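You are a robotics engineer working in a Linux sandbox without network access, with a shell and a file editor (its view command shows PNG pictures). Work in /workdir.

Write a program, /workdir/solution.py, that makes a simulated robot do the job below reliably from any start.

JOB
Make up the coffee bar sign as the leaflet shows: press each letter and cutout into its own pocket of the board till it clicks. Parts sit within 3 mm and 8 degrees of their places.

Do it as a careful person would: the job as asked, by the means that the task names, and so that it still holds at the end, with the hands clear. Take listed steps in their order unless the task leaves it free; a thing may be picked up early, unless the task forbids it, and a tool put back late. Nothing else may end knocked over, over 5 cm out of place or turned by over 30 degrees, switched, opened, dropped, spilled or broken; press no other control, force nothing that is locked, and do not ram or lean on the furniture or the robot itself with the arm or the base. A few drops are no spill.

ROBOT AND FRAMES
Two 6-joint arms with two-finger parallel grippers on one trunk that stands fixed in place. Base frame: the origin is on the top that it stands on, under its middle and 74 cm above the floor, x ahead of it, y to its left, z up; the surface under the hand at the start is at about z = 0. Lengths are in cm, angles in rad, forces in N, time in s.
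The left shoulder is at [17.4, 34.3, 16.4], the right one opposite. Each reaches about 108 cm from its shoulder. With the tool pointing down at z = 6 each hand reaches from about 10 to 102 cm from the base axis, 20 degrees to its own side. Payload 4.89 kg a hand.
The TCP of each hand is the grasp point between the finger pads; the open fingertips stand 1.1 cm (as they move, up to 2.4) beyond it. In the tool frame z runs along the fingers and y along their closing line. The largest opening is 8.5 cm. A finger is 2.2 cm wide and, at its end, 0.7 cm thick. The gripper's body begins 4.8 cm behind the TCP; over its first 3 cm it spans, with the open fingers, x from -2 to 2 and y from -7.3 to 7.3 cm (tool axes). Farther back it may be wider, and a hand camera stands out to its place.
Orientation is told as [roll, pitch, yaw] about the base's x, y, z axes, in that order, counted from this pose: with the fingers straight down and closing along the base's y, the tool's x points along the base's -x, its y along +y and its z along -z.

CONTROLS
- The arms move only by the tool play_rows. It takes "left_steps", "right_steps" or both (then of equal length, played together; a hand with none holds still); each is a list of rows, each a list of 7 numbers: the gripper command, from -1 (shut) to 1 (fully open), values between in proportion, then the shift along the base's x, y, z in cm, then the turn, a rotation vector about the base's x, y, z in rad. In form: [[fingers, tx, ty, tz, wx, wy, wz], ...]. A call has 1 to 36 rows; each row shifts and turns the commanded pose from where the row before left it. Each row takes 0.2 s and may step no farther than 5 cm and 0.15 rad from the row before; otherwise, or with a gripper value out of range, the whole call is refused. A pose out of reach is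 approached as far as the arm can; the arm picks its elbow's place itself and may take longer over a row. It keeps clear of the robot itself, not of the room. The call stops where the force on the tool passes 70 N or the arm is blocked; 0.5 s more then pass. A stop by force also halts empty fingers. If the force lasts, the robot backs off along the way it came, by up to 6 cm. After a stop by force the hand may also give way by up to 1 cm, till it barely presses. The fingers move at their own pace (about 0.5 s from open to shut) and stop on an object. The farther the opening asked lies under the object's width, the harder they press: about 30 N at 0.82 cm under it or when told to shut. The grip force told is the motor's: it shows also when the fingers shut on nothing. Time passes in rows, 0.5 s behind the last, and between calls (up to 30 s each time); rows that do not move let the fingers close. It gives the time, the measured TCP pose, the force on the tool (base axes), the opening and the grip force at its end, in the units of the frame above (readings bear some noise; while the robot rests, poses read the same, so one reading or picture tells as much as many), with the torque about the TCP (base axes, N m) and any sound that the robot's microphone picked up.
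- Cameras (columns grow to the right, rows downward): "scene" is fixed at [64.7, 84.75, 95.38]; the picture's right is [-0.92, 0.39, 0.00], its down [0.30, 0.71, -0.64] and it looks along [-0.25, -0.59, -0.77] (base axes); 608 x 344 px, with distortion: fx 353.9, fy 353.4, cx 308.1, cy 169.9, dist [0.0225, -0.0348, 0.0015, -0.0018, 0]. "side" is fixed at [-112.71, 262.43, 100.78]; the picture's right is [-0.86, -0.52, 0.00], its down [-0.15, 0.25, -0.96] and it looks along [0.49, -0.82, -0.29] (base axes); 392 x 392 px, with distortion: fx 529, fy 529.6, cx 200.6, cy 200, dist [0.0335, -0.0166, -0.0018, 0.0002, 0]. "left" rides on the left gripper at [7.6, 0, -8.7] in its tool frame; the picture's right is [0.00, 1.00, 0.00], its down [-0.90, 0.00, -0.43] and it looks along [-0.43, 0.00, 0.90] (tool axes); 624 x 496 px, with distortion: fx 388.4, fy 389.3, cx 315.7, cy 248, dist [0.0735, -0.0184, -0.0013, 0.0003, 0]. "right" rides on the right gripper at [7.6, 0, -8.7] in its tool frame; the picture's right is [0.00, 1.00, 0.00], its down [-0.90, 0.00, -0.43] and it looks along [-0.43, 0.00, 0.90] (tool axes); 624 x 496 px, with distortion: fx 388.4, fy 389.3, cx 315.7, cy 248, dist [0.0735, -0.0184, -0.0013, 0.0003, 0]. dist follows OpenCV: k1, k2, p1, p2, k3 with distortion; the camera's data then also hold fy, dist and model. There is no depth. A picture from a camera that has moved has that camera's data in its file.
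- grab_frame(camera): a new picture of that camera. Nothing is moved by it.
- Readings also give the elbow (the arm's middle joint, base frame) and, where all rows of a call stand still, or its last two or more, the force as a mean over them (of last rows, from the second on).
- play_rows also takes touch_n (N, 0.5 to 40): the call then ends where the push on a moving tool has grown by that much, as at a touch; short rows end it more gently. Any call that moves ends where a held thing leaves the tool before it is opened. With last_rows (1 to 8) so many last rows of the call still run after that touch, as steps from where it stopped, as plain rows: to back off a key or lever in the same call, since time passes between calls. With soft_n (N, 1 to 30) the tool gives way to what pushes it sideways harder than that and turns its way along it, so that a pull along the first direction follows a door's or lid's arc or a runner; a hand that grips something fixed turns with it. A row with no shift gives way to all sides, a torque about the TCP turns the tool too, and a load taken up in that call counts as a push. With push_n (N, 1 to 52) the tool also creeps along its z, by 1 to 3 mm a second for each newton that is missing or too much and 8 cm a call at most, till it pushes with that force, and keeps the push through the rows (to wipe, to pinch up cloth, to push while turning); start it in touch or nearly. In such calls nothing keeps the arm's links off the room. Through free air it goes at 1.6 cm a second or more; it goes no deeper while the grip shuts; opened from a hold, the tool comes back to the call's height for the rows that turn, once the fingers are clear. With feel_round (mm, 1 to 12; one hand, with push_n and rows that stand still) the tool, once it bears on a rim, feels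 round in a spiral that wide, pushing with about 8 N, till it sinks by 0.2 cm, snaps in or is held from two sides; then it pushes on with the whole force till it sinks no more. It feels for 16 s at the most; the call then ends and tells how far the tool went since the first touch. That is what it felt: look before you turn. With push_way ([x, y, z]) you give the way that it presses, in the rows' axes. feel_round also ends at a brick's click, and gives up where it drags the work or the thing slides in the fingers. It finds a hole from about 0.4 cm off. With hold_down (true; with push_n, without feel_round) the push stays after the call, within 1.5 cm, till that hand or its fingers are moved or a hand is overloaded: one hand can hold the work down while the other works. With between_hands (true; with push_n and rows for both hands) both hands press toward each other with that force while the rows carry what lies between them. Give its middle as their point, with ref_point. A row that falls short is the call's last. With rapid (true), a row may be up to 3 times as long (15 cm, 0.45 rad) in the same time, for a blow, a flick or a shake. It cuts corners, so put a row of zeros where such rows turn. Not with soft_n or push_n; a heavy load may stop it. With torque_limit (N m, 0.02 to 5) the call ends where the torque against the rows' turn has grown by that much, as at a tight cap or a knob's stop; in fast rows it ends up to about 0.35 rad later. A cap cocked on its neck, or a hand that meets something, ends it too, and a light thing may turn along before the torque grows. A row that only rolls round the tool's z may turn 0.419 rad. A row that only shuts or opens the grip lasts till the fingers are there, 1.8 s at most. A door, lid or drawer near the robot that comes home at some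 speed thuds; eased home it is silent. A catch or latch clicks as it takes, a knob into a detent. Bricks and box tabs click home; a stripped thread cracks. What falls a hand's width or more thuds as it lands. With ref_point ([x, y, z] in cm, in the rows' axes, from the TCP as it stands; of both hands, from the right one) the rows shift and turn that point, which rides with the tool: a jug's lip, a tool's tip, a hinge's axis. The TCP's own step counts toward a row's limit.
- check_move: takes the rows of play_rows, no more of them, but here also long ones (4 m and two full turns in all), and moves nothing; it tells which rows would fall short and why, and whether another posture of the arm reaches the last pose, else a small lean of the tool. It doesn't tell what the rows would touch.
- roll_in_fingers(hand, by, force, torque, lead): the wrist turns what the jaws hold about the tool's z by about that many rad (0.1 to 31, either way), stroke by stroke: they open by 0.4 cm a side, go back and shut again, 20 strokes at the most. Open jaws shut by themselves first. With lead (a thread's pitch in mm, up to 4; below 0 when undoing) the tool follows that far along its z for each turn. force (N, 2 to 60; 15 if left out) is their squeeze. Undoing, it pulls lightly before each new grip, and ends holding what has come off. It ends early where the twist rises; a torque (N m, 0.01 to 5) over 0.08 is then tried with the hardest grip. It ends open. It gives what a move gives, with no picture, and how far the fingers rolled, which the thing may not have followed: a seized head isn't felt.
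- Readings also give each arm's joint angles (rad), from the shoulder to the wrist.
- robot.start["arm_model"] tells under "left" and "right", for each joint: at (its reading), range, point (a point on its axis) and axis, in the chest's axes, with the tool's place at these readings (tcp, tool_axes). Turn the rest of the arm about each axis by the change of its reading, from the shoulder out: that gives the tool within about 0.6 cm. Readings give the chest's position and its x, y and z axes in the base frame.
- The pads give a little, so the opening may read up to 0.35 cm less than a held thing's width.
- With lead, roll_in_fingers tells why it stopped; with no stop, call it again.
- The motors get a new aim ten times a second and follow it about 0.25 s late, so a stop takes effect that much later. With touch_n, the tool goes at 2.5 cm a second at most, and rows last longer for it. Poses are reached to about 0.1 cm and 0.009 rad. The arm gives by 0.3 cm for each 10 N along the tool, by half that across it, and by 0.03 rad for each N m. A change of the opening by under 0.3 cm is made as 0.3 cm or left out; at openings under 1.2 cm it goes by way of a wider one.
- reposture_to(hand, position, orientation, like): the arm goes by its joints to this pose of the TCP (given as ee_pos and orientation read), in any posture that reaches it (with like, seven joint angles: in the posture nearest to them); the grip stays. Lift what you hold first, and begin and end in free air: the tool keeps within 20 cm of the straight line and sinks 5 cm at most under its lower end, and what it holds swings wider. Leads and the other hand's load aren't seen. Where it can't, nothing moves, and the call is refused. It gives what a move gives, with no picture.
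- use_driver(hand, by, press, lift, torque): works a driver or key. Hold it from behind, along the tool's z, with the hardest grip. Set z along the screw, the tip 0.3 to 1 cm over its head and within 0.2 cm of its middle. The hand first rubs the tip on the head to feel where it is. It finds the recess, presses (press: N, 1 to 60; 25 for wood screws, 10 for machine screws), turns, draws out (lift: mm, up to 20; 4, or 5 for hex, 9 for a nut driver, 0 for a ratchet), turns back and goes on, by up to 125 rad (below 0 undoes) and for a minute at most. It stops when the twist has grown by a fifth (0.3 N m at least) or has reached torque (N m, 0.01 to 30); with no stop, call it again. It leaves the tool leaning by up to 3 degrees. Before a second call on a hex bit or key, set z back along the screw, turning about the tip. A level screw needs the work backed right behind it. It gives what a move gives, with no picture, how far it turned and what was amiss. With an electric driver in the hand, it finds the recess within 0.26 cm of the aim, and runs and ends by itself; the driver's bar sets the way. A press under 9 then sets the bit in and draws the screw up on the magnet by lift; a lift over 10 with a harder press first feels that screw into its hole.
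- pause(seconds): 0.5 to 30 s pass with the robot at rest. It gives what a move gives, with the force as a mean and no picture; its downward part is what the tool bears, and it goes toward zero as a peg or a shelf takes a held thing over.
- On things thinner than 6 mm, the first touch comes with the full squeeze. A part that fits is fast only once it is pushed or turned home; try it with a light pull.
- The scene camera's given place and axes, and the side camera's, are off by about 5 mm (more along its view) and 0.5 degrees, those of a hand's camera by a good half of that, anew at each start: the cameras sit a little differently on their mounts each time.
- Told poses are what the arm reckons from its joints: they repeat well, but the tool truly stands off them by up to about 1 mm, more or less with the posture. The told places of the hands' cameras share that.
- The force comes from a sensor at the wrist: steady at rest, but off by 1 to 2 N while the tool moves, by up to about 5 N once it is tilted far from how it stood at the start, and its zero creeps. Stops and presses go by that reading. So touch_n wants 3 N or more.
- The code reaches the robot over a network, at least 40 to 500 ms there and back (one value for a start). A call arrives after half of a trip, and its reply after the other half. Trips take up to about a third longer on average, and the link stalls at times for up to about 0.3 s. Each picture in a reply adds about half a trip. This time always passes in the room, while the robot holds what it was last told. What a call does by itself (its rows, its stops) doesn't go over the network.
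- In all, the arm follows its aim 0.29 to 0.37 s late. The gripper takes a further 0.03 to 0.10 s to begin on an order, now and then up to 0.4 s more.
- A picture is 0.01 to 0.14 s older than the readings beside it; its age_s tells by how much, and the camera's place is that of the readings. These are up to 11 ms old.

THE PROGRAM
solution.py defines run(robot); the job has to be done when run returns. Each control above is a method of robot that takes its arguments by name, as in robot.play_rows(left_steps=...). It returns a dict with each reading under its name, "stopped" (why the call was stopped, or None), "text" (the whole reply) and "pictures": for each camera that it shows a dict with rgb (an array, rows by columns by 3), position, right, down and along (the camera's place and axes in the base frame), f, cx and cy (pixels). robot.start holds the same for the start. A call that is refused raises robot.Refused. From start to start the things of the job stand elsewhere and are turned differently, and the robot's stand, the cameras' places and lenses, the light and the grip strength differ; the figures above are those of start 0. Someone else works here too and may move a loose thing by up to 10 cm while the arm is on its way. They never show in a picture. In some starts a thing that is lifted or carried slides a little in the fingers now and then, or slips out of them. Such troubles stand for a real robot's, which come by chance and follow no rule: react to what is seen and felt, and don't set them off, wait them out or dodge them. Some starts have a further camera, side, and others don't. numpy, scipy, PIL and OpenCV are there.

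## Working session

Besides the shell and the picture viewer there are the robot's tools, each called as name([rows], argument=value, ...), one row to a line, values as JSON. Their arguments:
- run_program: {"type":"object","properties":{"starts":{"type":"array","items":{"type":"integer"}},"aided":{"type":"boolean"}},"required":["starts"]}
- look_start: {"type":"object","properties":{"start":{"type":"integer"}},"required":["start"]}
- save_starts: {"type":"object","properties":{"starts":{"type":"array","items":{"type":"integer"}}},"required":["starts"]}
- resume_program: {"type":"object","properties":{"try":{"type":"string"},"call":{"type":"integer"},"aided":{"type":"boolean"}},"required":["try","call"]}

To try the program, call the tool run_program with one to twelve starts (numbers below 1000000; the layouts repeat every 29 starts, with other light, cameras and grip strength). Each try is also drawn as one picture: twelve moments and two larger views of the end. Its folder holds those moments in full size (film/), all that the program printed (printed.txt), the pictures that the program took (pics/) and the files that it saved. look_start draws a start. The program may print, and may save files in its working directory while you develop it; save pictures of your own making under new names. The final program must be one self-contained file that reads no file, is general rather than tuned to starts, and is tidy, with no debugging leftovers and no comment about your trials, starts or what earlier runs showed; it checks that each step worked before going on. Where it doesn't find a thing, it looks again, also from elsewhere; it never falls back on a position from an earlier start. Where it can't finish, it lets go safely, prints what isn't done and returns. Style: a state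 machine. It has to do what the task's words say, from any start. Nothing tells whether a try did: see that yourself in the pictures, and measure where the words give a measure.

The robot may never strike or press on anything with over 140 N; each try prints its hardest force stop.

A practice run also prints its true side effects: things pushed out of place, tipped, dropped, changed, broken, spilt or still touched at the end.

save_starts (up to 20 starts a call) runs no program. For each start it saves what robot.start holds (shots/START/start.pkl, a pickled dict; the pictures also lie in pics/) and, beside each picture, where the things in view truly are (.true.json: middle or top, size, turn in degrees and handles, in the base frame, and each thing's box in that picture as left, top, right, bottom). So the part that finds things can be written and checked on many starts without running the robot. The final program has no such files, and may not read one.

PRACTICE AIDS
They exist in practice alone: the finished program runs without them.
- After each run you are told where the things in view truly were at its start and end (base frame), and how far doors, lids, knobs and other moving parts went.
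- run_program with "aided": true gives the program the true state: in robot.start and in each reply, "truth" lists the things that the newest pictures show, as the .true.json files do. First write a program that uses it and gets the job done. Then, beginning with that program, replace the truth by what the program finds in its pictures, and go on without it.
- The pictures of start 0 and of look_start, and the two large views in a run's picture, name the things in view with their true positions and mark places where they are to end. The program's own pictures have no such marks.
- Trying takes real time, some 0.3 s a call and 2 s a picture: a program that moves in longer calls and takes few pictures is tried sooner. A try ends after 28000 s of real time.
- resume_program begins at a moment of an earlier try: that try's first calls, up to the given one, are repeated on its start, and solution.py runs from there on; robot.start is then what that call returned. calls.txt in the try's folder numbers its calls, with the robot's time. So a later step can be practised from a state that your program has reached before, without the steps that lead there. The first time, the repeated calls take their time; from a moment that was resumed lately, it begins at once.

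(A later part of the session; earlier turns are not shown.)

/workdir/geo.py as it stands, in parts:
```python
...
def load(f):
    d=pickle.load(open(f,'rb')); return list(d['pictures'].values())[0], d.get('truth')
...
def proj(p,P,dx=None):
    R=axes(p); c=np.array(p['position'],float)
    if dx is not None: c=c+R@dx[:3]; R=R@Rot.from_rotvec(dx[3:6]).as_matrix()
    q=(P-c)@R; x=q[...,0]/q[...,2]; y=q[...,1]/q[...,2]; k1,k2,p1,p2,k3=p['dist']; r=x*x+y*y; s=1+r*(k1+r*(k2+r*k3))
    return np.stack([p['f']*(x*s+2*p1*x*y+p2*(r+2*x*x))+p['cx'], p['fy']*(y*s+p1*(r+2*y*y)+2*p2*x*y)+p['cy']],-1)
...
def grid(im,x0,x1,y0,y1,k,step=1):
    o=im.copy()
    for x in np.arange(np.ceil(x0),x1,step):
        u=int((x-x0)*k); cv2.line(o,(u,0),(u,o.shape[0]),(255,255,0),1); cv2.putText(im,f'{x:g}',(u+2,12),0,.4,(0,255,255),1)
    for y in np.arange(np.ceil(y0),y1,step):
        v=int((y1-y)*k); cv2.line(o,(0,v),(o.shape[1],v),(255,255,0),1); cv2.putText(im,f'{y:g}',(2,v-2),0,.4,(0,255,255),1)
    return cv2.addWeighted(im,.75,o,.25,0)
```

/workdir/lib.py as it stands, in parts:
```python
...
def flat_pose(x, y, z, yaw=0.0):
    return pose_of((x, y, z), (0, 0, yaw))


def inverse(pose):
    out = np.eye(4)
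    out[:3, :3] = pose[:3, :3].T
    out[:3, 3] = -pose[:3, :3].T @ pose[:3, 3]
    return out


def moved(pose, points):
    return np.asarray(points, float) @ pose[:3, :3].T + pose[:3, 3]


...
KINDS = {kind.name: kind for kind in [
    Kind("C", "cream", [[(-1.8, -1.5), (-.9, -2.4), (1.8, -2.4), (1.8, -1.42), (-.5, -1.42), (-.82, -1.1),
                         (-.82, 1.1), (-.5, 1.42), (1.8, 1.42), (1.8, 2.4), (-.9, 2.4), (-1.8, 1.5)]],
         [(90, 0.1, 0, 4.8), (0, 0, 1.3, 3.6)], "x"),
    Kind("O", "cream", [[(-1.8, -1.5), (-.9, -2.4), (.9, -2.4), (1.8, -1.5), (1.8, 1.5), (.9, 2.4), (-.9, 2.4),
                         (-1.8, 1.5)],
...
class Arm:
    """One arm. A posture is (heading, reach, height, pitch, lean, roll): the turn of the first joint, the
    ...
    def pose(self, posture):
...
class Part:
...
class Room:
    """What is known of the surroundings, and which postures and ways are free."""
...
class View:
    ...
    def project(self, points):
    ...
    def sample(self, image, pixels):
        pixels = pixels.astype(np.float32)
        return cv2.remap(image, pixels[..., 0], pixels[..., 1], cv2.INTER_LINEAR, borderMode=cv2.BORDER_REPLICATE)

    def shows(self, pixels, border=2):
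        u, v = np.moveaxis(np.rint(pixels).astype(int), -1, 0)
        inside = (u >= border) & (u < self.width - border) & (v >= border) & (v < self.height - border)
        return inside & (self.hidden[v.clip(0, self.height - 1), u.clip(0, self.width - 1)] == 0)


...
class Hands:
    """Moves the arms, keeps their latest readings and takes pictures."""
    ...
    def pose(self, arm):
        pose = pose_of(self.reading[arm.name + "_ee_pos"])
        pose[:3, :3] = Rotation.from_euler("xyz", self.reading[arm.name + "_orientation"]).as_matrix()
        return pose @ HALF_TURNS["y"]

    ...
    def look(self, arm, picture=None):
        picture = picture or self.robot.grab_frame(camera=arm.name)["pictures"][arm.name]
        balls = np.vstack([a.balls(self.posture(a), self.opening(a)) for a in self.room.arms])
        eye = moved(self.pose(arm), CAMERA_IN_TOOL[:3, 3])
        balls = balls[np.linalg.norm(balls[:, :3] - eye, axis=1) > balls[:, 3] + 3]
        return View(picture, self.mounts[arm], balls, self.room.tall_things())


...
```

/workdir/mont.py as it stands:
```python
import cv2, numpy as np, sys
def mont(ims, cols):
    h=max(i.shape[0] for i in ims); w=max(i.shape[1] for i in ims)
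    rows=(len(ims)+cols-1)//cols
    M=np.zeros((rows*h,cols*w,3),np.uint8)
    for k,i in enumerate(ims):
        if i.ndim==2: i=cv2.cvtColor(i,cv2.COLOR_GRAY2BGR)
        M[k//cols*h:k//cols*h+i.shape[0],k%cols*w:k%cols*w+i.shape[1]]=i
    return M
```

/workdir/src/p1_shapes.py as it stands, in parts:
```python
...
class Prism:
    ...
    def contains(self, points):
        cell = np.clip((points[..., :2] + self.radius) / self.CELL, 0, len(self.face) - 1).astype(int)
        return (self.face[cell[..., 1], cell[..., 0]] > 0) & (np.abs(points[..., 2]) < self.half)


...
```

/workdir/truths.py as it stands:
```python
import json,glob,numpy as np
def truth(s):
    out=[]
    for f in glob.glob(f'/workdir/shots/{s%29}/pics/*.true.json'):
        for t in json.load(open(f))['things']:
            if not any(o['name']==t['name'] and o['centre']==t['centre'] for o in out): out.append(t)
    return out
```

run_program(starts=[116,117,119,126,127,133])

```text
start 116: the program ran to its end; ended at 36 s after 23 calls; force stops 0; side effects: none; picture: runs/009_start116/film.png
truly, at the start (base frame, cm): sign board middle [34.6, 18.8, 0.9], turned -83.0 degrees; cream c letter middle [15.8, 50.8, 1.0], turned -8.0 degrees; cream o letter middle [31.5, -9.8, 1.0], turned 111.0 degrees; cream f letter middle [33.6, -24.5, 1.0], turned -135.0 degrees; cream f letter middle [52.3, 52.4, 1.0], turned 144.0 degrees; cream e letter middle [27.1, 42.8, 1.0], turned 17.0 degrees; cream e letter middle [34.4, 57.8, 1.0], turned -4.0 degrees; yellow b letter middle [50.6, -10.4, 1.0], turned -167.0 degrees; yellow a letter middle [16.7, -5.9, 1.0], turned 107.0 degrees; yellow r letter middle [20.4, -17.2, 1.0], turned -151.0 degrees; cup cutout middle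 [26.9, 53.6, 1.0], turned -119.0 degrees; saucer cutout middle [60.2, 36.5, 0.6], turned 143.0 degrees; steam cutout middle [41.5, -28.3, 1.0], turned 156.0 degrees; steam cutout middle [41.5, -14.4, 1.0], turned 156.0 degrees; steam cutout middle [53.9, 38.7, 1.0], turned -56.0 degrees; bean cutout middle [54.5, 28.1, 1.0], turned -18.0 degrees
truly, at the end (base frame, cm): sign board middle [34.6, 18.8, 0.9], turned -83.0 degrees; cream c letter middle [15.8, 50.8, 1.0], turned -8.0 degrees; cream o letter middle [31.5, -9.8, 1.0], turned 111.0 degrees; cream f letter middle [33.6, -24.5, 1.0], turned -135.0 degrees; cream f letter middle [52.3, 52.4, 1.0], turned 144.0 degrees; cream e letter middle [27.1, 42.8, 1.0], turned 17.0 degrees; cream e letter middle [34.4, 57.8, 1.0], turned -4.0 degrees; yellow b letter middle [50.6, -10.4, 1.0], turned -167.0 degrees; yellow a letter middle [16.7, -5.9, 1.0], turned 107.0 degrees; yellow r letter middle [20.4, -17.2, 1.0], turned -151.0 degrees; cup cutout middle [26.9, 53.6, 1.0], turned -119.0 degrees; saucer cutout middle [60.2, 36.5, 0.6], turned 143.0 degrees; steam cutout middle [41.5, -28.3, 1.0], turned 156.0 degrees; steam cutout middle [41.5, -14.4, 1.0], turned 156.0 degrees; steam cutout middle [53.9, 38.7, 1.0], turned -56.0 degrees; bean cutout middle [54.5, 28.1, 1.0], turned -18.0 degrees
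scout 0.419379509
None
None
0 right [ 0.6  42.   36.    0.25  0.    0.  ] None 10.8 [0.062 0.003] 374.7
1 left [ 0.6  30.   36.    0.25  0.    0.  ] None 15.5 [0.076 0.005] 262.6
2 right [ 0.6  42.   36.    0.75  0.    0.  ] None 20.2 [0.046 0.005] 195.9
3 right [ 0.   54.   36.    0.25  0.    0.  ] None 22.9 [0.095 0.003] 155.7
4 left [-0.3  30.   36.    0.75  0.    0.  ] None 27.1 [0.073 0.004] 123.4
5 right [-0.3 30.  36.   0.3  0.4  0. ] None 31.3 [0.037 0.002] 97.0
6 left [-0.   54.   36.    0.25  0.    0.  ] None 35.6 [0.03  0.008] 73.5

start 117: the program ran to its end; ended at 38 s after 23 calls; force stops 0; side effects: none; picture: runs/009_start117/film.png
truly, at the start (base frame, cm): sign board middle [36.0, 20.0, 0.9], turned -90.0 degrees; cream c letter middle [40.6, 61.9, 1.0], turned -22.0 degrees; cream o letter middle [45.4, 1.5, 1.0], turned -90.0 degrees; cream f letter middle [14.5, -24.9, 1.0], turned -160.0 degrees; cream f letter middle [19.8, 70.3, 1.0], turned -134.0 degrees; cream e letter middle [31.0, 42.7, 1.0], turned 79.0 degrees; cream e letter middle [15.5, 22.0, 1.0], turned 100.0 degrees; yellow b letter middle [22.3, -1.6, 1.0], turned 74.0 degrees; yellow a letter middle [14.8, 6.8, 1.0], turned -30.0 degrees; yellow r letter middle [38.4, -21.2, 1.0], turned 79.0 degrees; cup cutout middle [49.7, 61.6, 1.0], turned -147.0 degrees; saucer cutout middle [41.6, 53.7, 0.6], turned 54.0 degrees; steam cutout middle [33.3, -1.7, 1.0], turned 33.0 degrees; steam cutout middle [38.9, -8.1, 1.0], turned 32.0 degrees; steam cutout middle [27.0, 58.0, 1.0], turned 81.0 degrees; bean cutout middle [51.1, 15.8, 1.0], turned -65.0 degrees
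truly, at the end (base frame, cm): sign board middle [36.0, 20.0, 0.9], turned -90.0 degrees; cream c letter middle [40.6, 61.9, 1.0], turned -22.0 degrees; cream o letter middle [45.4, 1.5, 1.0], turned -90.0 degrees; cream f letter middle [14.5, -24.9, 1.0], turned -160.0 degrees; cream f letter middle [19.8, 70.3, 1.0], turned -134.0 degrees; cream e letter middle [31.0, 42.7, 1.0], turned 79.0 degrees; cream e letter middle [15.5, 22.0, 1.0], turned 100.0 degrees; yellow b letter middle [22.3, -1.6, 1.0], turned 74.0 degrees; yellow r letter middle [38.4, -21.2, 1.0], turned 79.0 degrees; cup cutout middle [49.7, 61.6, 1.0], turned -147.0 degrees; saucer cutout middle [41.6, 53.7, 0.6], turned 54.0 degrees; steam cutout middle [33.3, -1.7, 1.0], turned 33.0 degrees; steam cutout middle [38.9, -8.1, 1.0], turned 32.0 degrees; steam cutout middle [27.0, 58.0, 1.0], turned 81.0 degrees; bean cutout middle [51.1, 15.8, 1.0], turned -65.0 degrees; bean cutout middle [46.9, -4.6, 1.0], turned -173.0 degrees
scout 0.47505153999999994
None
None
0 right [ 0.6  42.   36.    0.25  0.    0.  ] None 11.2 [0.069 0.001] 374.7
1 left [ 0.6  30.   36.    0.25  0.    0.  ] None 16.2 [0.051 0.008] 261.9
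2 right [ 0.6  42.   36.    0.75  0.    0.  ] None 21.3 [0.089 0.006] 195.7
3 right [ 0.   54.   36.    0.25  0.    0.  ] None 24.2 [0.064 0.008] 156.0
4 left [-0.3  30.   36.    0.75  0.    0.  ] None 28.7 [0.06  0.005] 123.9
5 right [-0.3 30.  36.   0.3  0.4  0. ] None 33.3 [0.068 0.004] 97.6
6 left [-0.   54.   36.    0.25  0.    0.  ] None 37.9 [0.067 0.002] 73.8

start 119: the program ran to its end; ended at 32 s after 21 calls; force stops 0; side effects: none; picture: runs/009_start119/film.png
truly, at the start (base frame, cm): sign board middle [36.0, 0.0, 0.9], turned -90.0 degrees; cream c letter middle [10.4, 28.9, 1.0], turned -94.0 degrees; cream o letter middle [36.1, -26.3, 1.0], turned 112.0 degrees; cream f letter middle [23.1, -30.5, 1.0], turned -159.0 degrees; cream f letter middle [45.4, 40.3, 1.0], turned 59.0 degrees; cream e letter middle [21.6, 43.8, 1.0], turned 20.0 degrees; cream e letter middle [13.3, 4.9, 1.0], turned -51.0 degrees; yellow b letter middle [45.5, -25.8, 1.0], turned -68.0 degrees; yellow a letter middle [17.0, -22.4, 1.0], turned 28.0 degrees; yellow r letter middle [57.0, -30.5, 1.0], turned 7.0 degrees; cup cutout middle [36.3, 48.5, 1.0], turned 51.0 degrees; saucer cutout middle [6.9, 16.4, 0.6], turned 35.0 degrees; steam cutout middle [25.6, -22.3, 1.0], turned 157.0 degrees; steam cutout middle [31.2, -38.5, 1.0], turned 139.0 degrees; steam cutout middle [34.2, 38.2, 1.0], turned -47.0 degrees; bean cutout middle [41.5, 19.9, 1.0], turned 101.0 degrees
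truly, at the end (base frame, cm): sign board middle [36.0, 0.0, 0.9], turned -90.0 degrees; cream c letter middle [10.4, 28.9, 1.0], turned -94.0 degrees; cream o letter middle [36.1, -26.3, 1.0], turned 112.0 degrees; cream f letter middle [23.1, -30.5, 1.0], turned -159.0 degrees; cream f letter middle [45.4, 40.3, 1.0], turned 59.0 degrees; cream e letter middle [21.6, 43.8, 1.0], turned 20.0 degrees; cream e letter middle [13.3, 4.9, 1.0], turned -51.0 degrees; yellow b letter middle [45.5, -25.8, 1.0], turned -68.0 degrees; yellow a letter middle [17.0, -22.4, 1.0], turned 28.0 degrees; yellow r letter middle [57.0, -30.5, 1.0], turned 7.0 degrees; cup cutout middle [36.3, 48.5, 1.0], turned 51.0 degrees; saucer cutout middle [6.9, 16.4, 0.6], turned 35.0 degrees; steam cutout middle [25.6, -22.3, 1.0], turned 157.0 degrees; steam cutout middle [31.2, -38.5, 1.0], turned 139.0 degrees; steam cutout middle [34.2, 38.2, 1.0], turned -47.0 degrees; bean cutout middle [41.5, 19.9, 1.0], turned 101.0 degrees
scout 0.283286995
None
None
0 left [-0.6  42.   36.    0.25  0.    0.  ] None 9.2 [0.053 0.006] 374.7
1 right [-0.3  30.   36.    0.25  0.    0.  ] None 13.9 [0.067 0.002] 263.5
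2 left [-0.6  42.   36.    0.75  0.    0.  ] None 18.4 [0.033 0.005] 191.8
3 left [-0.   54.   36.    0.25  0.    0.  ] None 21.3 [0.057 0.01 ] 151.3
4 left [ 0.3 30.  36.   0.3  0.4  0. ] None 23.9 [0.109 0.006] 120.1
5 right [ 0.6  30.   36.    0.75  0.    0.  ] None 28.6 [0.067 0.002] 93.4
6 right [ 0.   54.   36.    0.25  0.    0.  ] None 31.7 [0.086 0.003] 75.9

start 126: the program ran to its end; ended at 39 s after 21 calls; force stops 0; side effects: none; picture: runs/009_start126/film.png
truly, at the start (base frame, cm): sign board middle [31.0, -17.9, 0.9], turned -2.0 degrees; cream c letter middle [45.7, 30.6, 1.0], turned -38.0 degrees; cream o letter middle [36.1, -37.8, 1.0], turned 78.0 degrees; cream f letter middle [26.3, -59.3, 1.0], turned 164.0 degrees; cream f letter middle [57.9, 18.6, 1.0], turned 85.0 degrees; cream e letter middle [45.7, 3.3, 1.0], turned 85.0 degrees; cream e letter middle [19.5, 14.1, 1.0], turned -48.0 degrees; yellow b letter middle [50.5, -54.2, 1.0], turned 39.0 degrees; yellow a letter middle [27.0, -47.1, 1.0], turned -162.0 degrees; yellow r letter middle [18.1, -65.2, 1.0], turned 62.0 degrees; cup cutout middle [29.7, 22.5, 1.0], turned 50.0 degrees; saucer cutout middle [50.6, 10.8, 0.6], turned 150.0 degrees; steam cutout middle [37.7, -69.7, 1.0], turned 30.0 degrees; steam cutout middle [11.9, -54.2, 1.0], turned -162.0 degrees; steam cutout middle [38.7, 0.2, 1.0], turned -104.0 degrees; bean cutout middle [21.2, -1.0, 1.0], turned -43.0 degrees
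truly, at the end (base frame, cm): sign board middle [31.0, -17.9, 0.9], turned -2.0 degrees; cream c letter middle [45.7, 30.6, 1.0], turned -38.0 degrees; cream o letter middle [36.1, -37.8, 1.0], turned 78.0 degrees; cream f letter middle [26.3, -59.3, 1.0], turned 164.0 degrees; cream f letter middle [57.9, 18.6, 1.0], turned 85.0 degrees; cream e letter middle [45.7, 3.3, 1.0], turned 85.0 degrees; cream e letter middle [19.5, 14.1, 1.0], turned -48.0 degrees; yellow b letter middle [50.5, -54.2, 1.0], turned 39.0 degrees; yellow a letter middle [27.0, -47.1, 1.0], turned -162.0 degrees; yellow r letter middle [18.1, -65.2, 1.0], turned 62.0 degrees; cup cutout middle [29.7, 22.5, 1.0], turned 50.0 degrees; saucer cutout middle [50.6, 10.8, 0.6], turned 150.0 degrees; steam cutout middle [37.7, -69.7, 1.0], turned 30.0 degrees; steam cutout middle [11.9, -54.2, 1.0], turned -162.0 degrees; steam cutout middle [38.7, 0.2, 1.0], turned -104.0 degrees; bean cutout middle [21.2, -1.0, 1.0], turned -43.0 degrees
scout 0.40142229799999996
None
None
0 right [ 0.6  42.   36.    0.25  0.    0.  ] None 13.2 [0.046 0.006] 374.7
1 left [ 0.6  30.   36.    0.25  0.    0.  ] None 18.6 [0.094 0.006] 260.5
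2 right [ 0.6  42.   36.    0.75  0.    0.  ] None 24.0 [0.08  0.007] 192.9
3 right [ 0.   54.   36.    0.25  0.    0.  ] None 27.2 [0.099 0.008] 153.6
4 right [-0.3 30.  36.   0.3  0.4  0. ] None 30.2 [0.148 0.007] 122.2
5 left [-0.3  30.   36.    0.75  0.    0.  ] None 35.2 [0.049 0.002] 92.1
6 left [-0.   54.   36.    0.25  0.    0.  ] None 38.2 [0.061 0.005] 71.8

start 127: the program ran to its end; ended at 37 s after 21 calls; force stops 0; side effects: none; picture: runs/009_start127/film.png
truly, at the start (base frame, cm): sign board middle [22.0, 16.8, 0.9], turned 180.0 degrees; cream c letter middle [35.4, 61.3, 1.0], turned -28.0 degrees; cream o letter middle [41.2, -0.8, 1.0], turned 48.0 degrees; cream f letter middle [48.6, -12.2, 1.0], turned 135.0 degrees; cream f letter middle [12.7, 56.2, 1.0], turned -12.0 degrees; cream e letter middle [30.6, 52.5, 1.0], turned -101.0 degrees; cream e letter middle [21.5, 38.1, 1.0], turned -154.0 degrees; yellow b letter middle [34.4, -11.6, 1.0], turned -93.0 degrees; yellow a letter middle [28.9, -25.7, 1.0], turned 66.0 degrees; yellow r letter middle [17.4, -1.1, 1.0], turned -160.0 degrees; cup cutout middle [42.9, 43.3, 1.0], turned -91.0 degrees; saucer cutout middle [39.8, 34.2, 0.6], turned -124.0 degrees; steam cutout middle [8.8, -6.2, 1.0], turned -84.0 degrees; steam cutout middle [26.1, 0.7, 1.0], turned -61.0 degrees; steam cutout middle [21.6, 71.2, 1.0], turned -30.0 degrees; bean cutout middle [47.3, 68.4, 1.0], turned -72.0 degrees
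truly, at the end (base frame, cm): sign board middle [22.0, 16.8, 0.9], turned 180.0 degrees; cream c letter middle [35.4, 61.3, 1.0], turned -28.0 degrees; cream o letter middle [41.2, -0.8, 1.0], turned 48.0 degrees; cream f letter middle [48.6, -12.2, 1.0], turned 135.0 degrees; cream f letter middle [12.7, 56.2, 1.0], turned -12.0 degrees; cream e letter middle [30.6, 52.5, 1.0], turned -101.0 degrees; cream e letter middle [21.5, 38.1, 1.0], turned -154.0 degrees; yellow b letter middle [34.4, -11.6, 1.0], turned -93.0 degrees; yellow a letter middle [28.9, -25.7, 1.0], turned 66.0 degrees; yellow r letter middle [17.4, -1.1, 1.0], turned -160.0 degrees; cup cutout middle [42.9, 43.3, 1.0], turned -91.0 degrees; saucer cutout middle [39.8, 34.2, 0.6], turned -124.0 degrees; steam cutout middle [8.8, -6.2, 1.0], turned -84.0 degrees; steam cutout middle [26.1, 0.7, 1.0], turned -61.0 degrees; steam cutout middle [21.6, 71.2, 1.0], turned -30.0 degrees; bean cutout middle [47.3, 68.4, 1.0], turned -72.0 degrees
scout 0.533150637
None
None
0 right [ 0.6  42.   36.    0.25  0.    0.  ] None 12.6 [0.063 0.01 ] 374.7
1 left [ 0.3  30.   36.    0.25  0.    0.  ] None 17.4 [0.064 0.005] 264.2
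2 right [ 0.6  42.   36.    0.75  0.    0.  ] None 22.2 [0.047 0.007] 191.4
3 right [ 0.   54.   36.    0.25  0.    0.  ] None 25.2 [0.141 0.005] 152.0
4 right [-0.3 30.  36.   0.3  0.4  0. ] None 28.0 [0.12  0.004] 120.8
5 left [-0.6  30.   36.    0.75  0.    0.  ] None 32.9 [0.085 0.006] 93.9
6 left [ 0.3  54.   36.    0.25  0.    0.  ] None 36.7 [0.088 0.009] 75.3

start 133: the program ran to its end; ended at 36 s after 21 calls; force stops 0; side effects: none; picture: runs/009_start133/film.png
truly, at the start (base frame, cm): sign board middle [18.5, -0.6, 0.9], turned 92.0 degrees; cream c letter middle [37.1, 26.6, 1.0], turned -117.0 degrees; cream f letter middle [57.7, -24.7, 1.0], turned -146.0 degrees; cream f letter middle [39.6, 19.3, 1.0], turned 120.0 degrees; cream e letter middle [36.9, 5.4, 1.0], turned 101.0 degrees; cream e letter middle [1.5, 14.1, 1.0], turned 34.0 degrees; yellow b letter middle [25.8, -22.7, 1.0], turned 121.0 degrees; yellow a letter middle [48.5, -51.7, 1.0], turned 84.0 degrees; yellow r letter middle [20.5, -34.7, 1.0], turned 173.0 degrees; cup cutout middle [26.1, 41.1, 1.0], turned 26.0 degrees; saucer cutout middle [19.3, 23.0, 0.6], turned -21.0 degrees; steam cutout middle [42.2, -46.6, 1.0], turned -91.0 degrees; steam cutout middle [26.2, -49.1, 1.0], turned 66.0 degrees; steam cutout middle [34.2, -2.9, 1.0], turned -42.0 degrees; bean cutout middle [8.8, 29.0, 1.0], turned 32.0 degrees; bean cutout middle [39.1, -25.2, 1.0], turned 66.0 degrees
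truly, at the end (base frame, cm): sign board middle [18.5, -0.6, 0.9], turned 92.0 degrees; cream c letter middle [37.1, 26.6, 1.0], turned -117.0 degrees; cream o letter middle [2.0, -27.7, 1.0], turned -155.0 degrees; cream f letter middle [57.7, -24.7, 1.0], turned -146.0 degrees; cream f letter middle [39.6, 19.3, 1.0], turned 120.0 degrees; cream e letter middle [36.9, 5.4, 1.0], turned 101.0 degrees; cream e letter middle [1.5, 14.1, 1.0], turned 34.0 degrees; yellow b letter middle [25.8, -22.7, 1.0], turned 121.0 degrees; yellow a letter middle [48.5, -51.7, 1.0], turned 84.0 degrees; yellow r letter middle [20.5, -34.7, 1.0], turned 173.0 degrees; cup cutout middle [26.1, 41.1, 1.0], turned 26.0 degrees; saucer cutout middle [19.3, 23.0, 0.6], turned -21.0 degrees; steam cutout middle [42.2, -46.6, 1.0], turned -91.0 degrees; steam cutout middle [26.2, -49.1, 1.0], turned 66.0 degrees; steam cutout middle [34.2, -2.9, 1.0], turned -42.0 degrees; bean cutout middle [8.8, 29.0, 1.0], turned 32.0 degrees
scout 0.4285717670000001
None
None
0 left [-0.6  42.   36.    0.25  0.    0.  ] None 10.5 [0.054 0.008] 374.7
1 right [-0.3  30.   36.    0.25  0.    0.  ] None 15.7 [0.095 0.005] 263.2
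2 left [-0.6  42.   36.    0.75  0.    0.  ] None 20.7 [0.084 0.007] 191.5
3 left [-0.   54.   36.    0.25  0.    0.  ] None 23.8 [0.049 0.01 ] 151.0
4 left [ 0.3 30.  36.   0.3  0.4  0. ] None 26.8 [0.134 0.004] 119.7
5 right [ 0.6  30.   36.    0.75  0.    0.  ] None 32.0 [0.038 0.008] 93.3
6 right [ 0.   54.   36.    0.25  0.    0.  ] None 35.4 [0.11  0.011] 75.9
```

```bash
cd /workdir; cat > dv.py <<'E'
import pickle,glob,numpy as np,cv2
from lib import *
from mont import mont
from truths import truth
MODEL=pickle.load(open('/workdir/shots/3/start.pkl','rb'))['arm_model']
class R0: start={}
def setup():
    arms=[Arm(n,MODEL[n]) for n in ('left','right')]; room=Room(arms); return arms,room,Hands(R0,room)
def mkview(hands,entry):
    name,pic,reading=entry[:3]; hands.reading=reading
    return hands.look([a for a in hands.room.arms if a.name==name][0],pic)
def bgr(v,mask=True):
    im=v.rgb[...,::-1].copy()
    if mask: cv2.drawContours(im,cv2.findContours(v.hidden,cv2.RETR_LIST,cv2.CHAIN_APPROX_NONE)[0],-1,(0,255,0),1)
    return im
def true_parts(s):
    out=[]
    for t in truth(s):
        n=t['name'].split()
        if n[1]=='board': board=flat_pose(*t['centre'],np.radians(t['yaw'])); continue
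        k=KINDS[n[1].upper() if n[2:]==['letter'] else n[0]]
        P=flat_pose(*t['centre'][:2],0,np.radians(t['yaw']))@(k.rests[2] if t['tilt']>45 else k.rests[0])
        if not any(np.linalg.norm(p.pose[:2,3]-P[:2,3])<1 for p in out): out.append(Part(k,P))
    return board,out
E
python - <<'E'
from dv import *
ims=[]
for s,idx in ((116,range(7)),(126,[0,4]),(133,[0,1,2])):
    log=pickle.load(open(glob.glob(f'runs/*_start{s}/survey.pkl')[0],'rb'))
    arms,room,hands=setup()
    ims+=[bgr(mkview(hands,log[i])) for i in idx]
cv2.imwrite('v/a.png',mont(ims,3))
E
```

```text
(no output)
```

View /workdir/v/a.png

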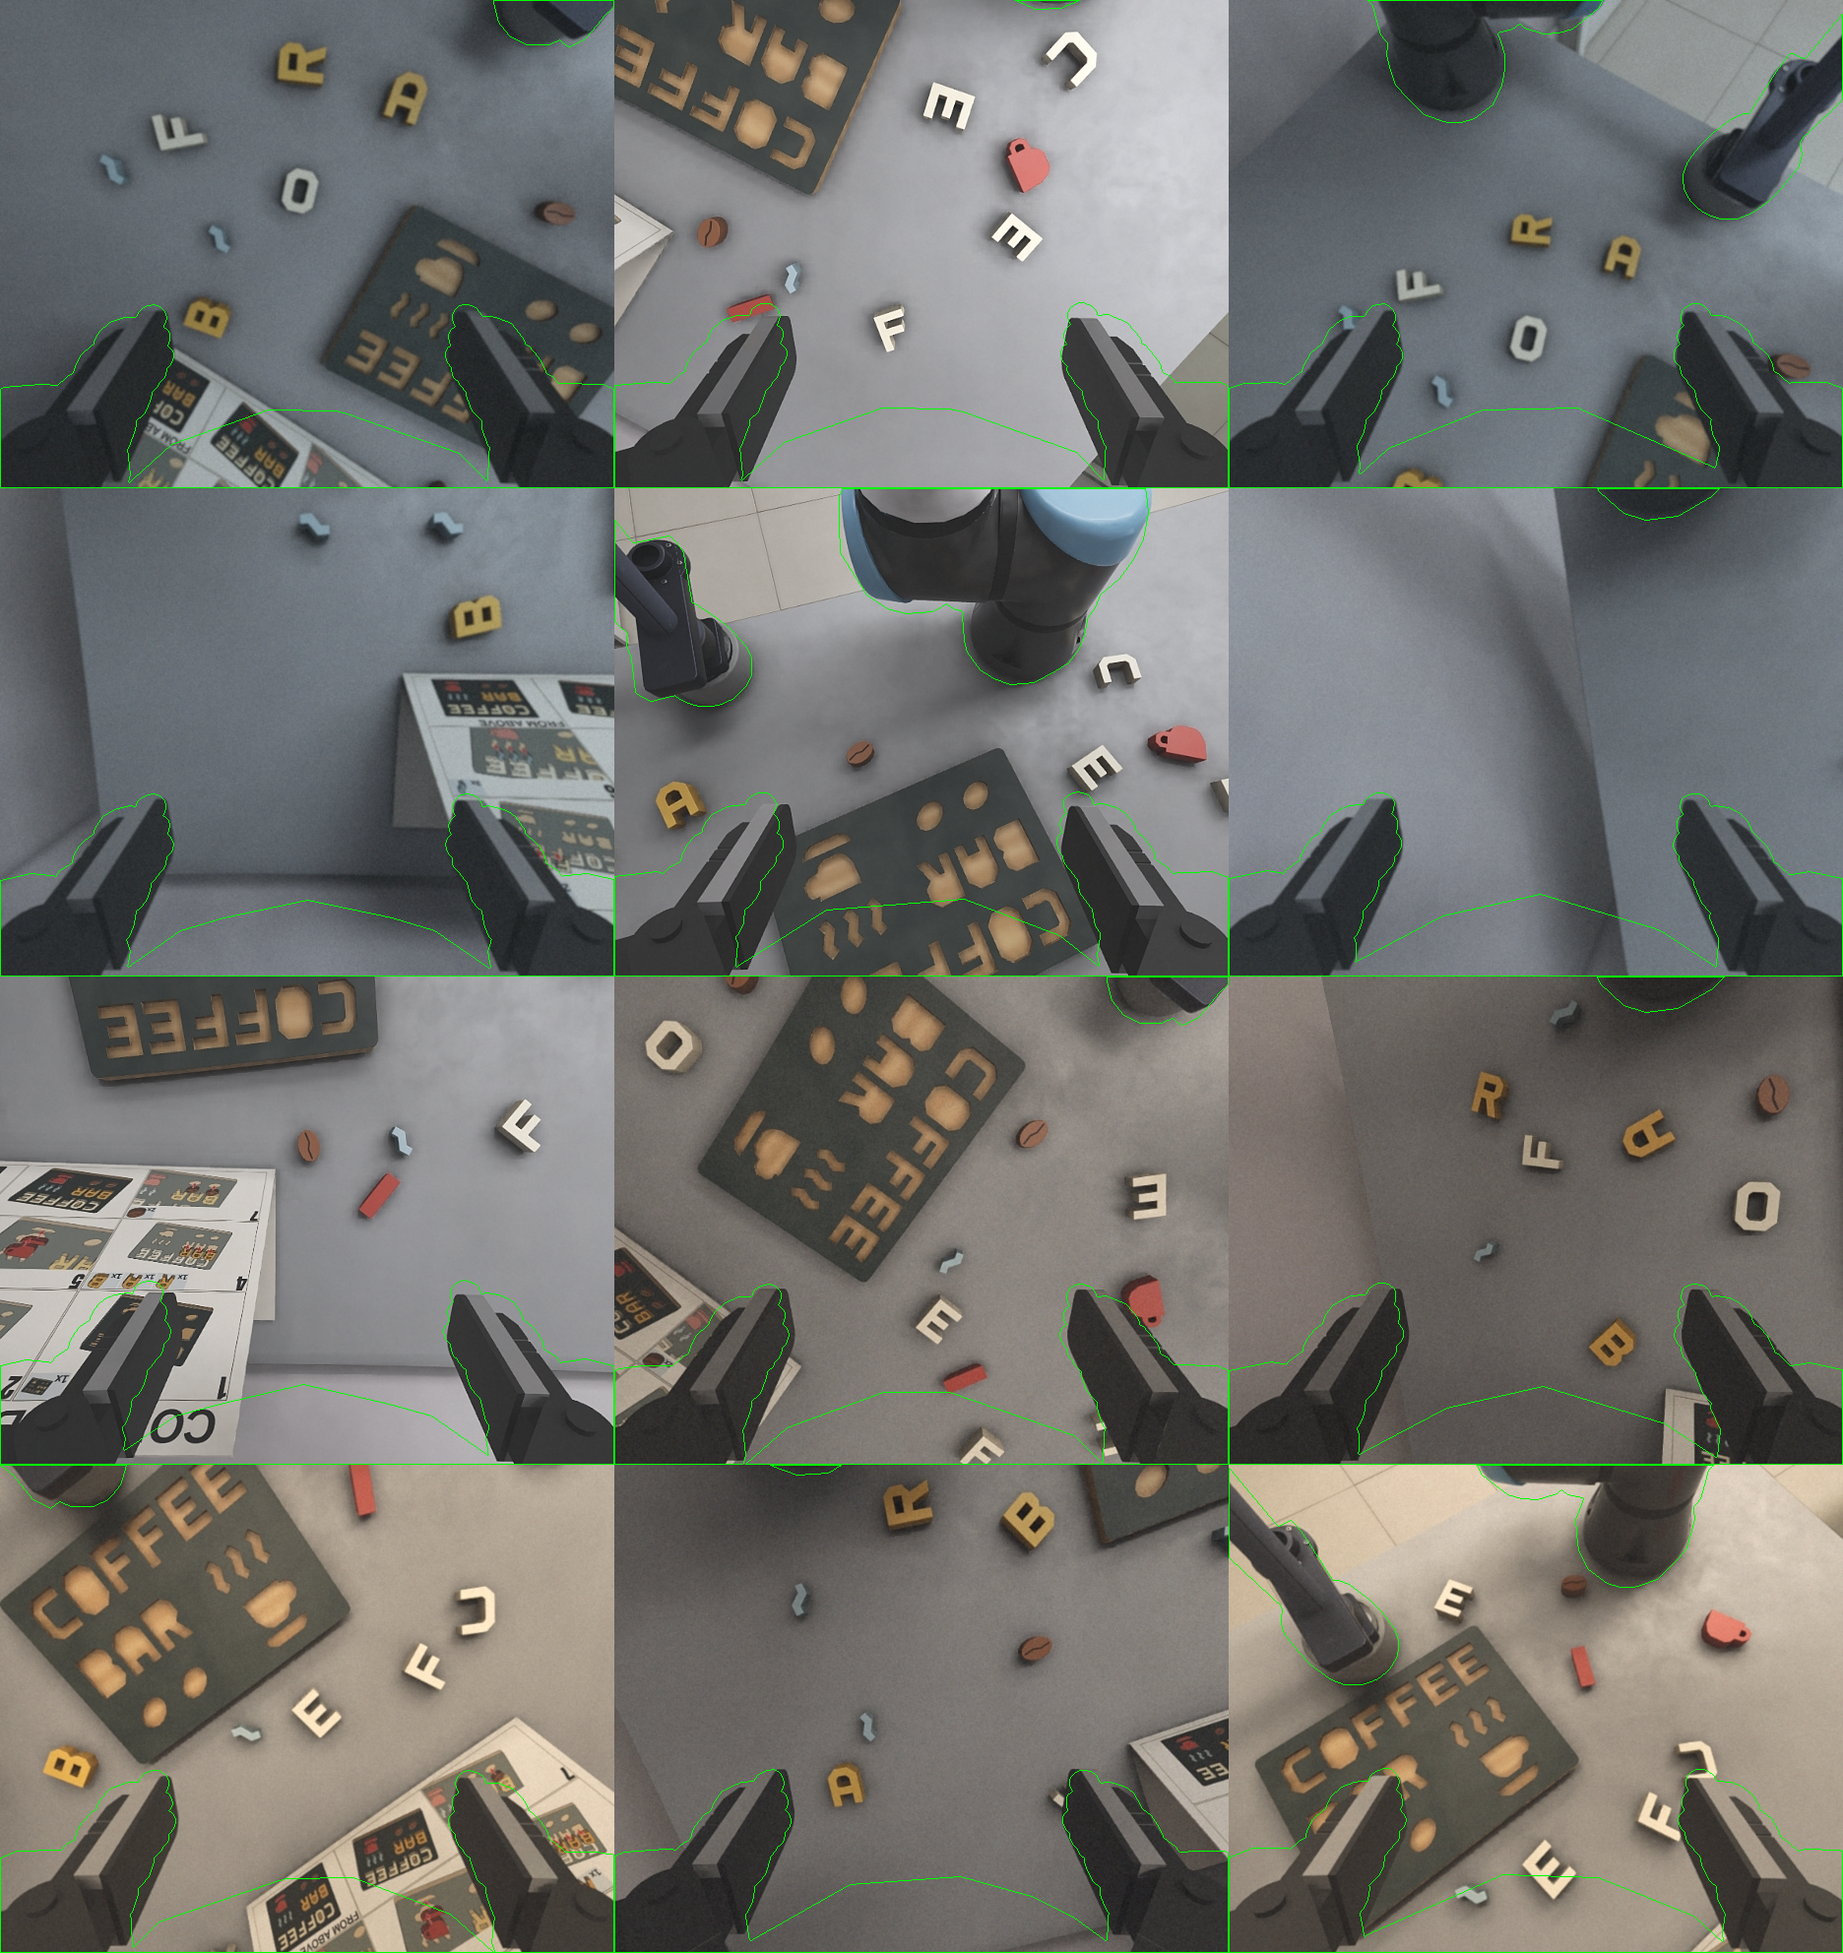

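```bash
cd /workdir; python - <<'E'
from dv import *
from scipy.ndimage import median_filter
ims=[]
for s,idx in ((116,[0,1]),(126,[4]),(133,[0,1,2])):
    log=pickle.load(open(glob.glob(f'runs/*_start{s}/survey.pkl')[0],'rb'))
    arms,room,hands=setup()
    for i in idx:
        v=mkview(hands,log[i]); L=cv2.GaussianBlur(v.log,(0,0),1)
        c=np.dstack([L[...,0]-L[...,1],L[...,2]-L[...,1]])
        c-=np.median(c[v.hidden==0],0)
        im=np.dstack([c[...,1],-(c[...,0]+c[...,1]),c[...,0]])*500+128
        ims.append(np.clip(im,0,255).astype(np.uint8))
cv2.imwrite('v/a.png',mont(ims,3))
import geo
fs=sorted(glob.glob('runs/003_start3/snap*.pkl'))
ims=[]
for f in (fs[1],fs[2]):
    p=geo.load(f)[0]
    k=20; u,w=np.meshgrid(np.arange(-24,24,1/k),np.arange(33,-2,-1/k))
    P=np.stack([54.7+w*.5,-2-u,w*.866],-1)
    uv=geo.proj(p,P,np.array([.2,.09,-.42,0,0,0])).astype(np.float32)
    im=cv2.remap(p['rgb'][...,::-1].copy(),uv[...,0],uv[...,1],cv2.INTER_CUBIC)
    ims.append(geo.grid(im,-24,24,-2,33,k,2))
cv2.imwrite('v/b.png',mont(ims,2))
E
```

```text
(no output)
```

View /workdir/v/a.png

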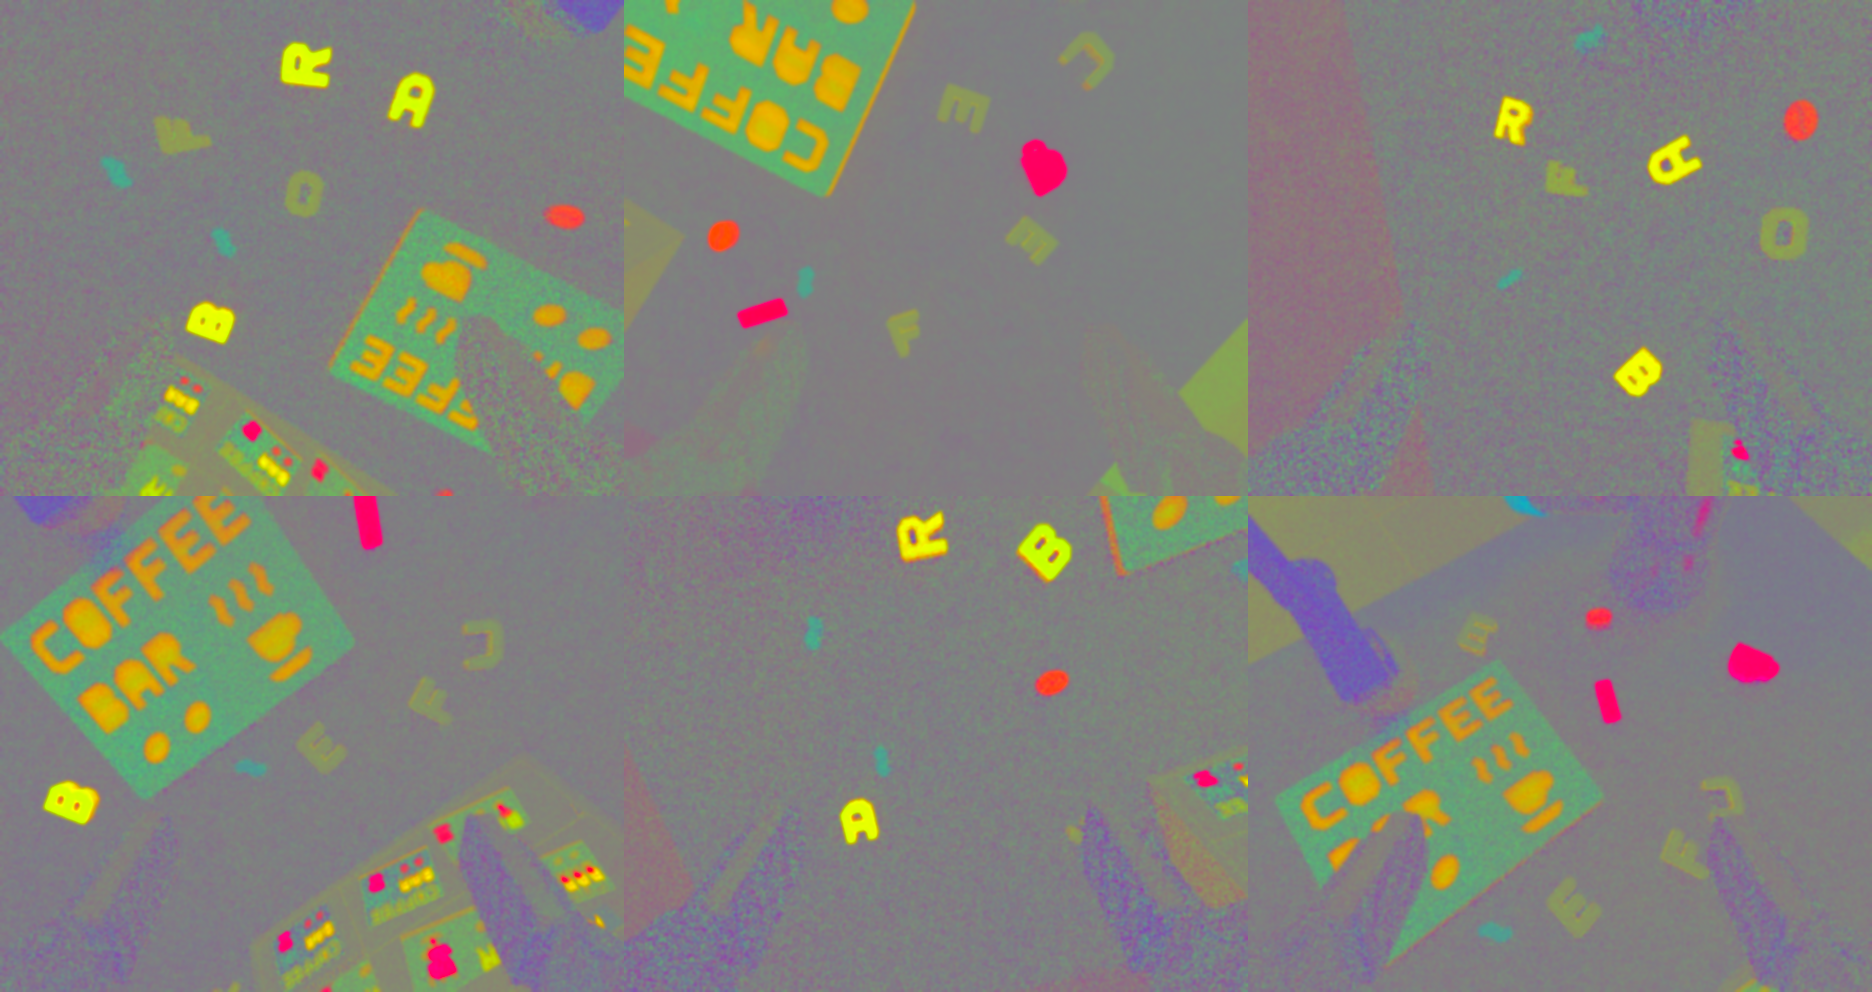

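View /workdir/v/b.png

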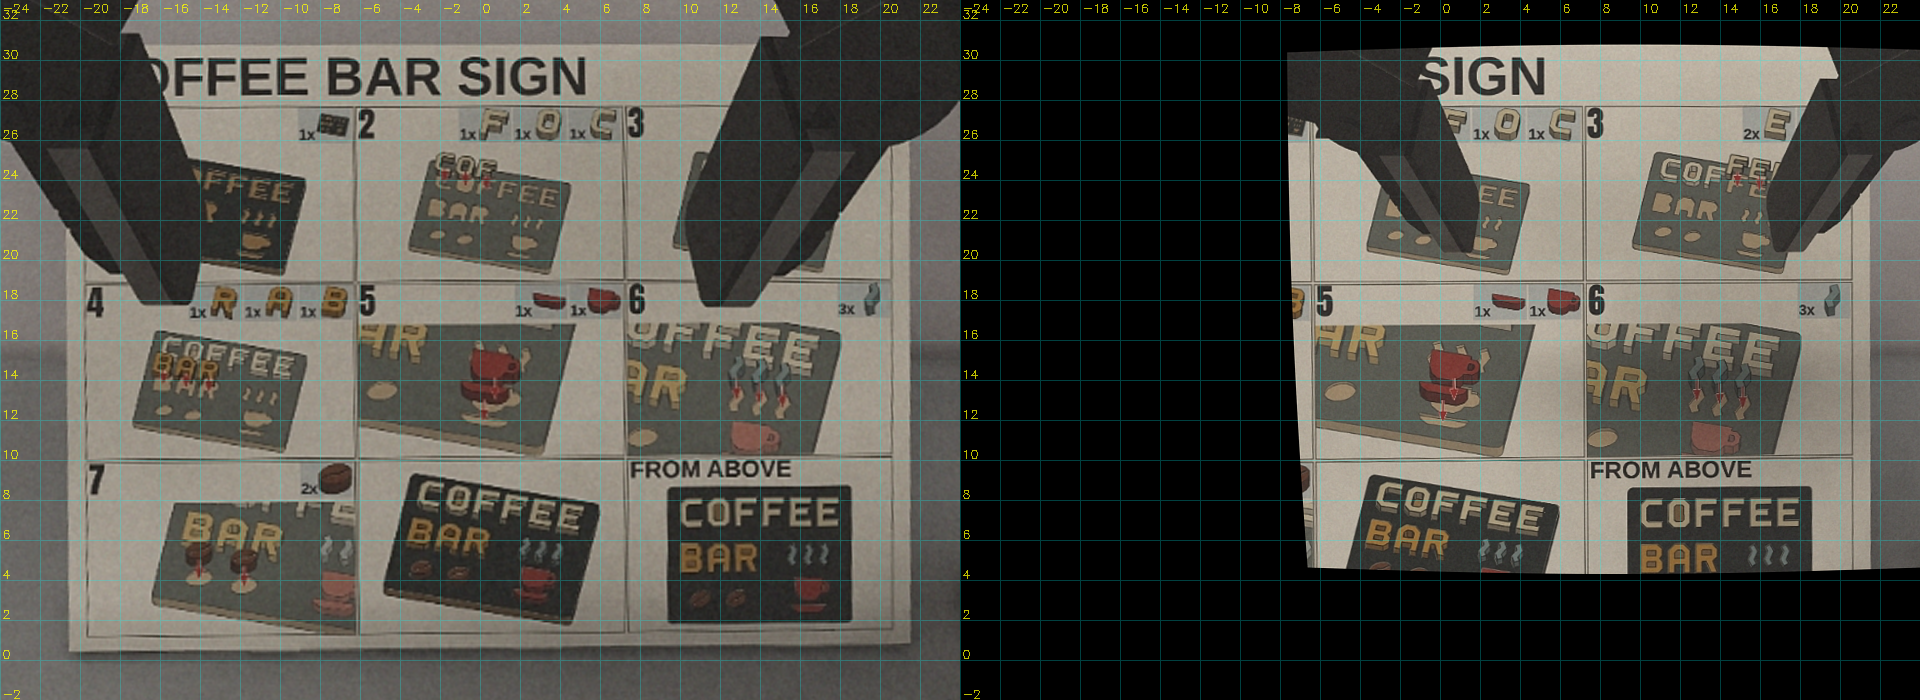

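```bash
cd /workdir; python - <<'E'
from dv import *
import collections
st=collections.defaultdict(list)
def entries():
    for f in glob.glob('runs/*/survey.pkl'):
        s=int(f.split('start')[1].split('/')[0])
        for e in pickle.load(open(f,'rb')): yield s,e
    for s in range(69):
        d=pickle.load(open(f'shots/{s}/start.pkl','rb'))
        for h in ('left','right'): yield s,(h,d['pictures'][h],d)
arms,room,hands=setup()
for s,e in entries():
    v=mkview(hands,e); board,parts=true_parts(s)
    g=np.array([(x,y,0) for x in range(0,50,2) for y in range(-50,60,2)],float)
    loc=moved(inverse(board),g); g=g[(np.abs(loc[:,0])>18)|(np.abs(loc[:,1])>14)]
    px=v.project(g); px=px[v.shows(px)]
    if len(px)<30: continue
    rgb=cv2.GaussianBlur(v.rgb.astype(np.float32),(0,0),1.0)
    c=v.sample(rgb,px[None])[0]; w=np.median(c/c[:,1:2],0); L0=np.log(np.median(c[:,1])+10)
    L=np.log(rgb/w+10); C=np.dstack([L[...,0]-L[...,1],L[...,2]-L[...,1],L.mean(2)-L0]).astype(np.float32)
    for p in parts:
        P=moved(p.pose,np.random.uniform(-1,1,(3000,3))*[3,3,0.95]); P=P[p.kind.contains(moved(inverse(p.pose),P))]
        px=v.project(P)
        if not v.shows(px,8).all() or p.pose[0,3]>52: continue
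        c=v.sample(C,px[None])[0]; m=np.hypot(c[:,0],c[:,1]); c=c[m>np.percentile(m,35)]
        st[p.kind.colour].append(np.median(c,0))
    for n,pts in (('face',[(0,-7,.9),(2,-2,.9),(-7,3.4,.9),(7,3.4,.9),(0,3.4,.9)]),('tan',[(-6.9,7.2,.4),(-11.5,-.4,.4),(8,-5.5,.4),(-10,-7.3,.4)])):
        px=v.project(moved(board,pts)); px=px[v.shows(px,5)]
        if len(px)>1: st[n].append(np.median(v.sample(C,px[None])[0],0))
im=np.full((900,1100,3),255,np.uint8)
cols=dict(cream=(0,150,150),yellow=(0,200,255),red=(0,0,255),brown=(0,60,120),blue=(255,100,0),face=(0,120,0),tan=(200,0,200))
for k,a in st.items():
    a=np.array(a); print(k,len(a),np.percentile(a,[2,50,98],axis=0).T.round(2).tolist())
    for c in a: cv2.circle(im,(int(250+c[0]*700),int(150-c[1]*700)),2,cols[k],-1)
cv2.drawMarker(im,(250,150),(0,0,0))
cv2.imwrite('v/a.png',im)
E
```

```text
cream 87 [[0.01, 0.03, 0.04], [-0.11, -0.08, -0.06], [-0.29, 0.31, 0.46]]
yellow 57 [[0.15, 0.2, 0.24], [-0.6, -0.56, -0.43], [-0.19, 0.06, 0.16]]
blue 49 [[-0.11, -0.1, -0.07], [0.02, 0.03, 0.04], [-0.68, 0.16, 0.29]]
face 30 [[-0.07, -0.05, -0.03], [-0.04, -0.03, -0.01], [-0.81, -0.6, -0.32]]
tan 20 [[0.14, 0.17, 0.19], [-0.3, -0.27, -0.25], [-0.13, 0.02, 0.11]]
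red 35 [[0.49, 0.66, 0.7], [-0.09, -0.08, -0.05], [-0.37, -0.29, -0.0]]
brown 15 [[0.24, 0.31, 0.35], [-0.23, -0.19, -0.13], [-0.7, -0.28, 0.0]]
```

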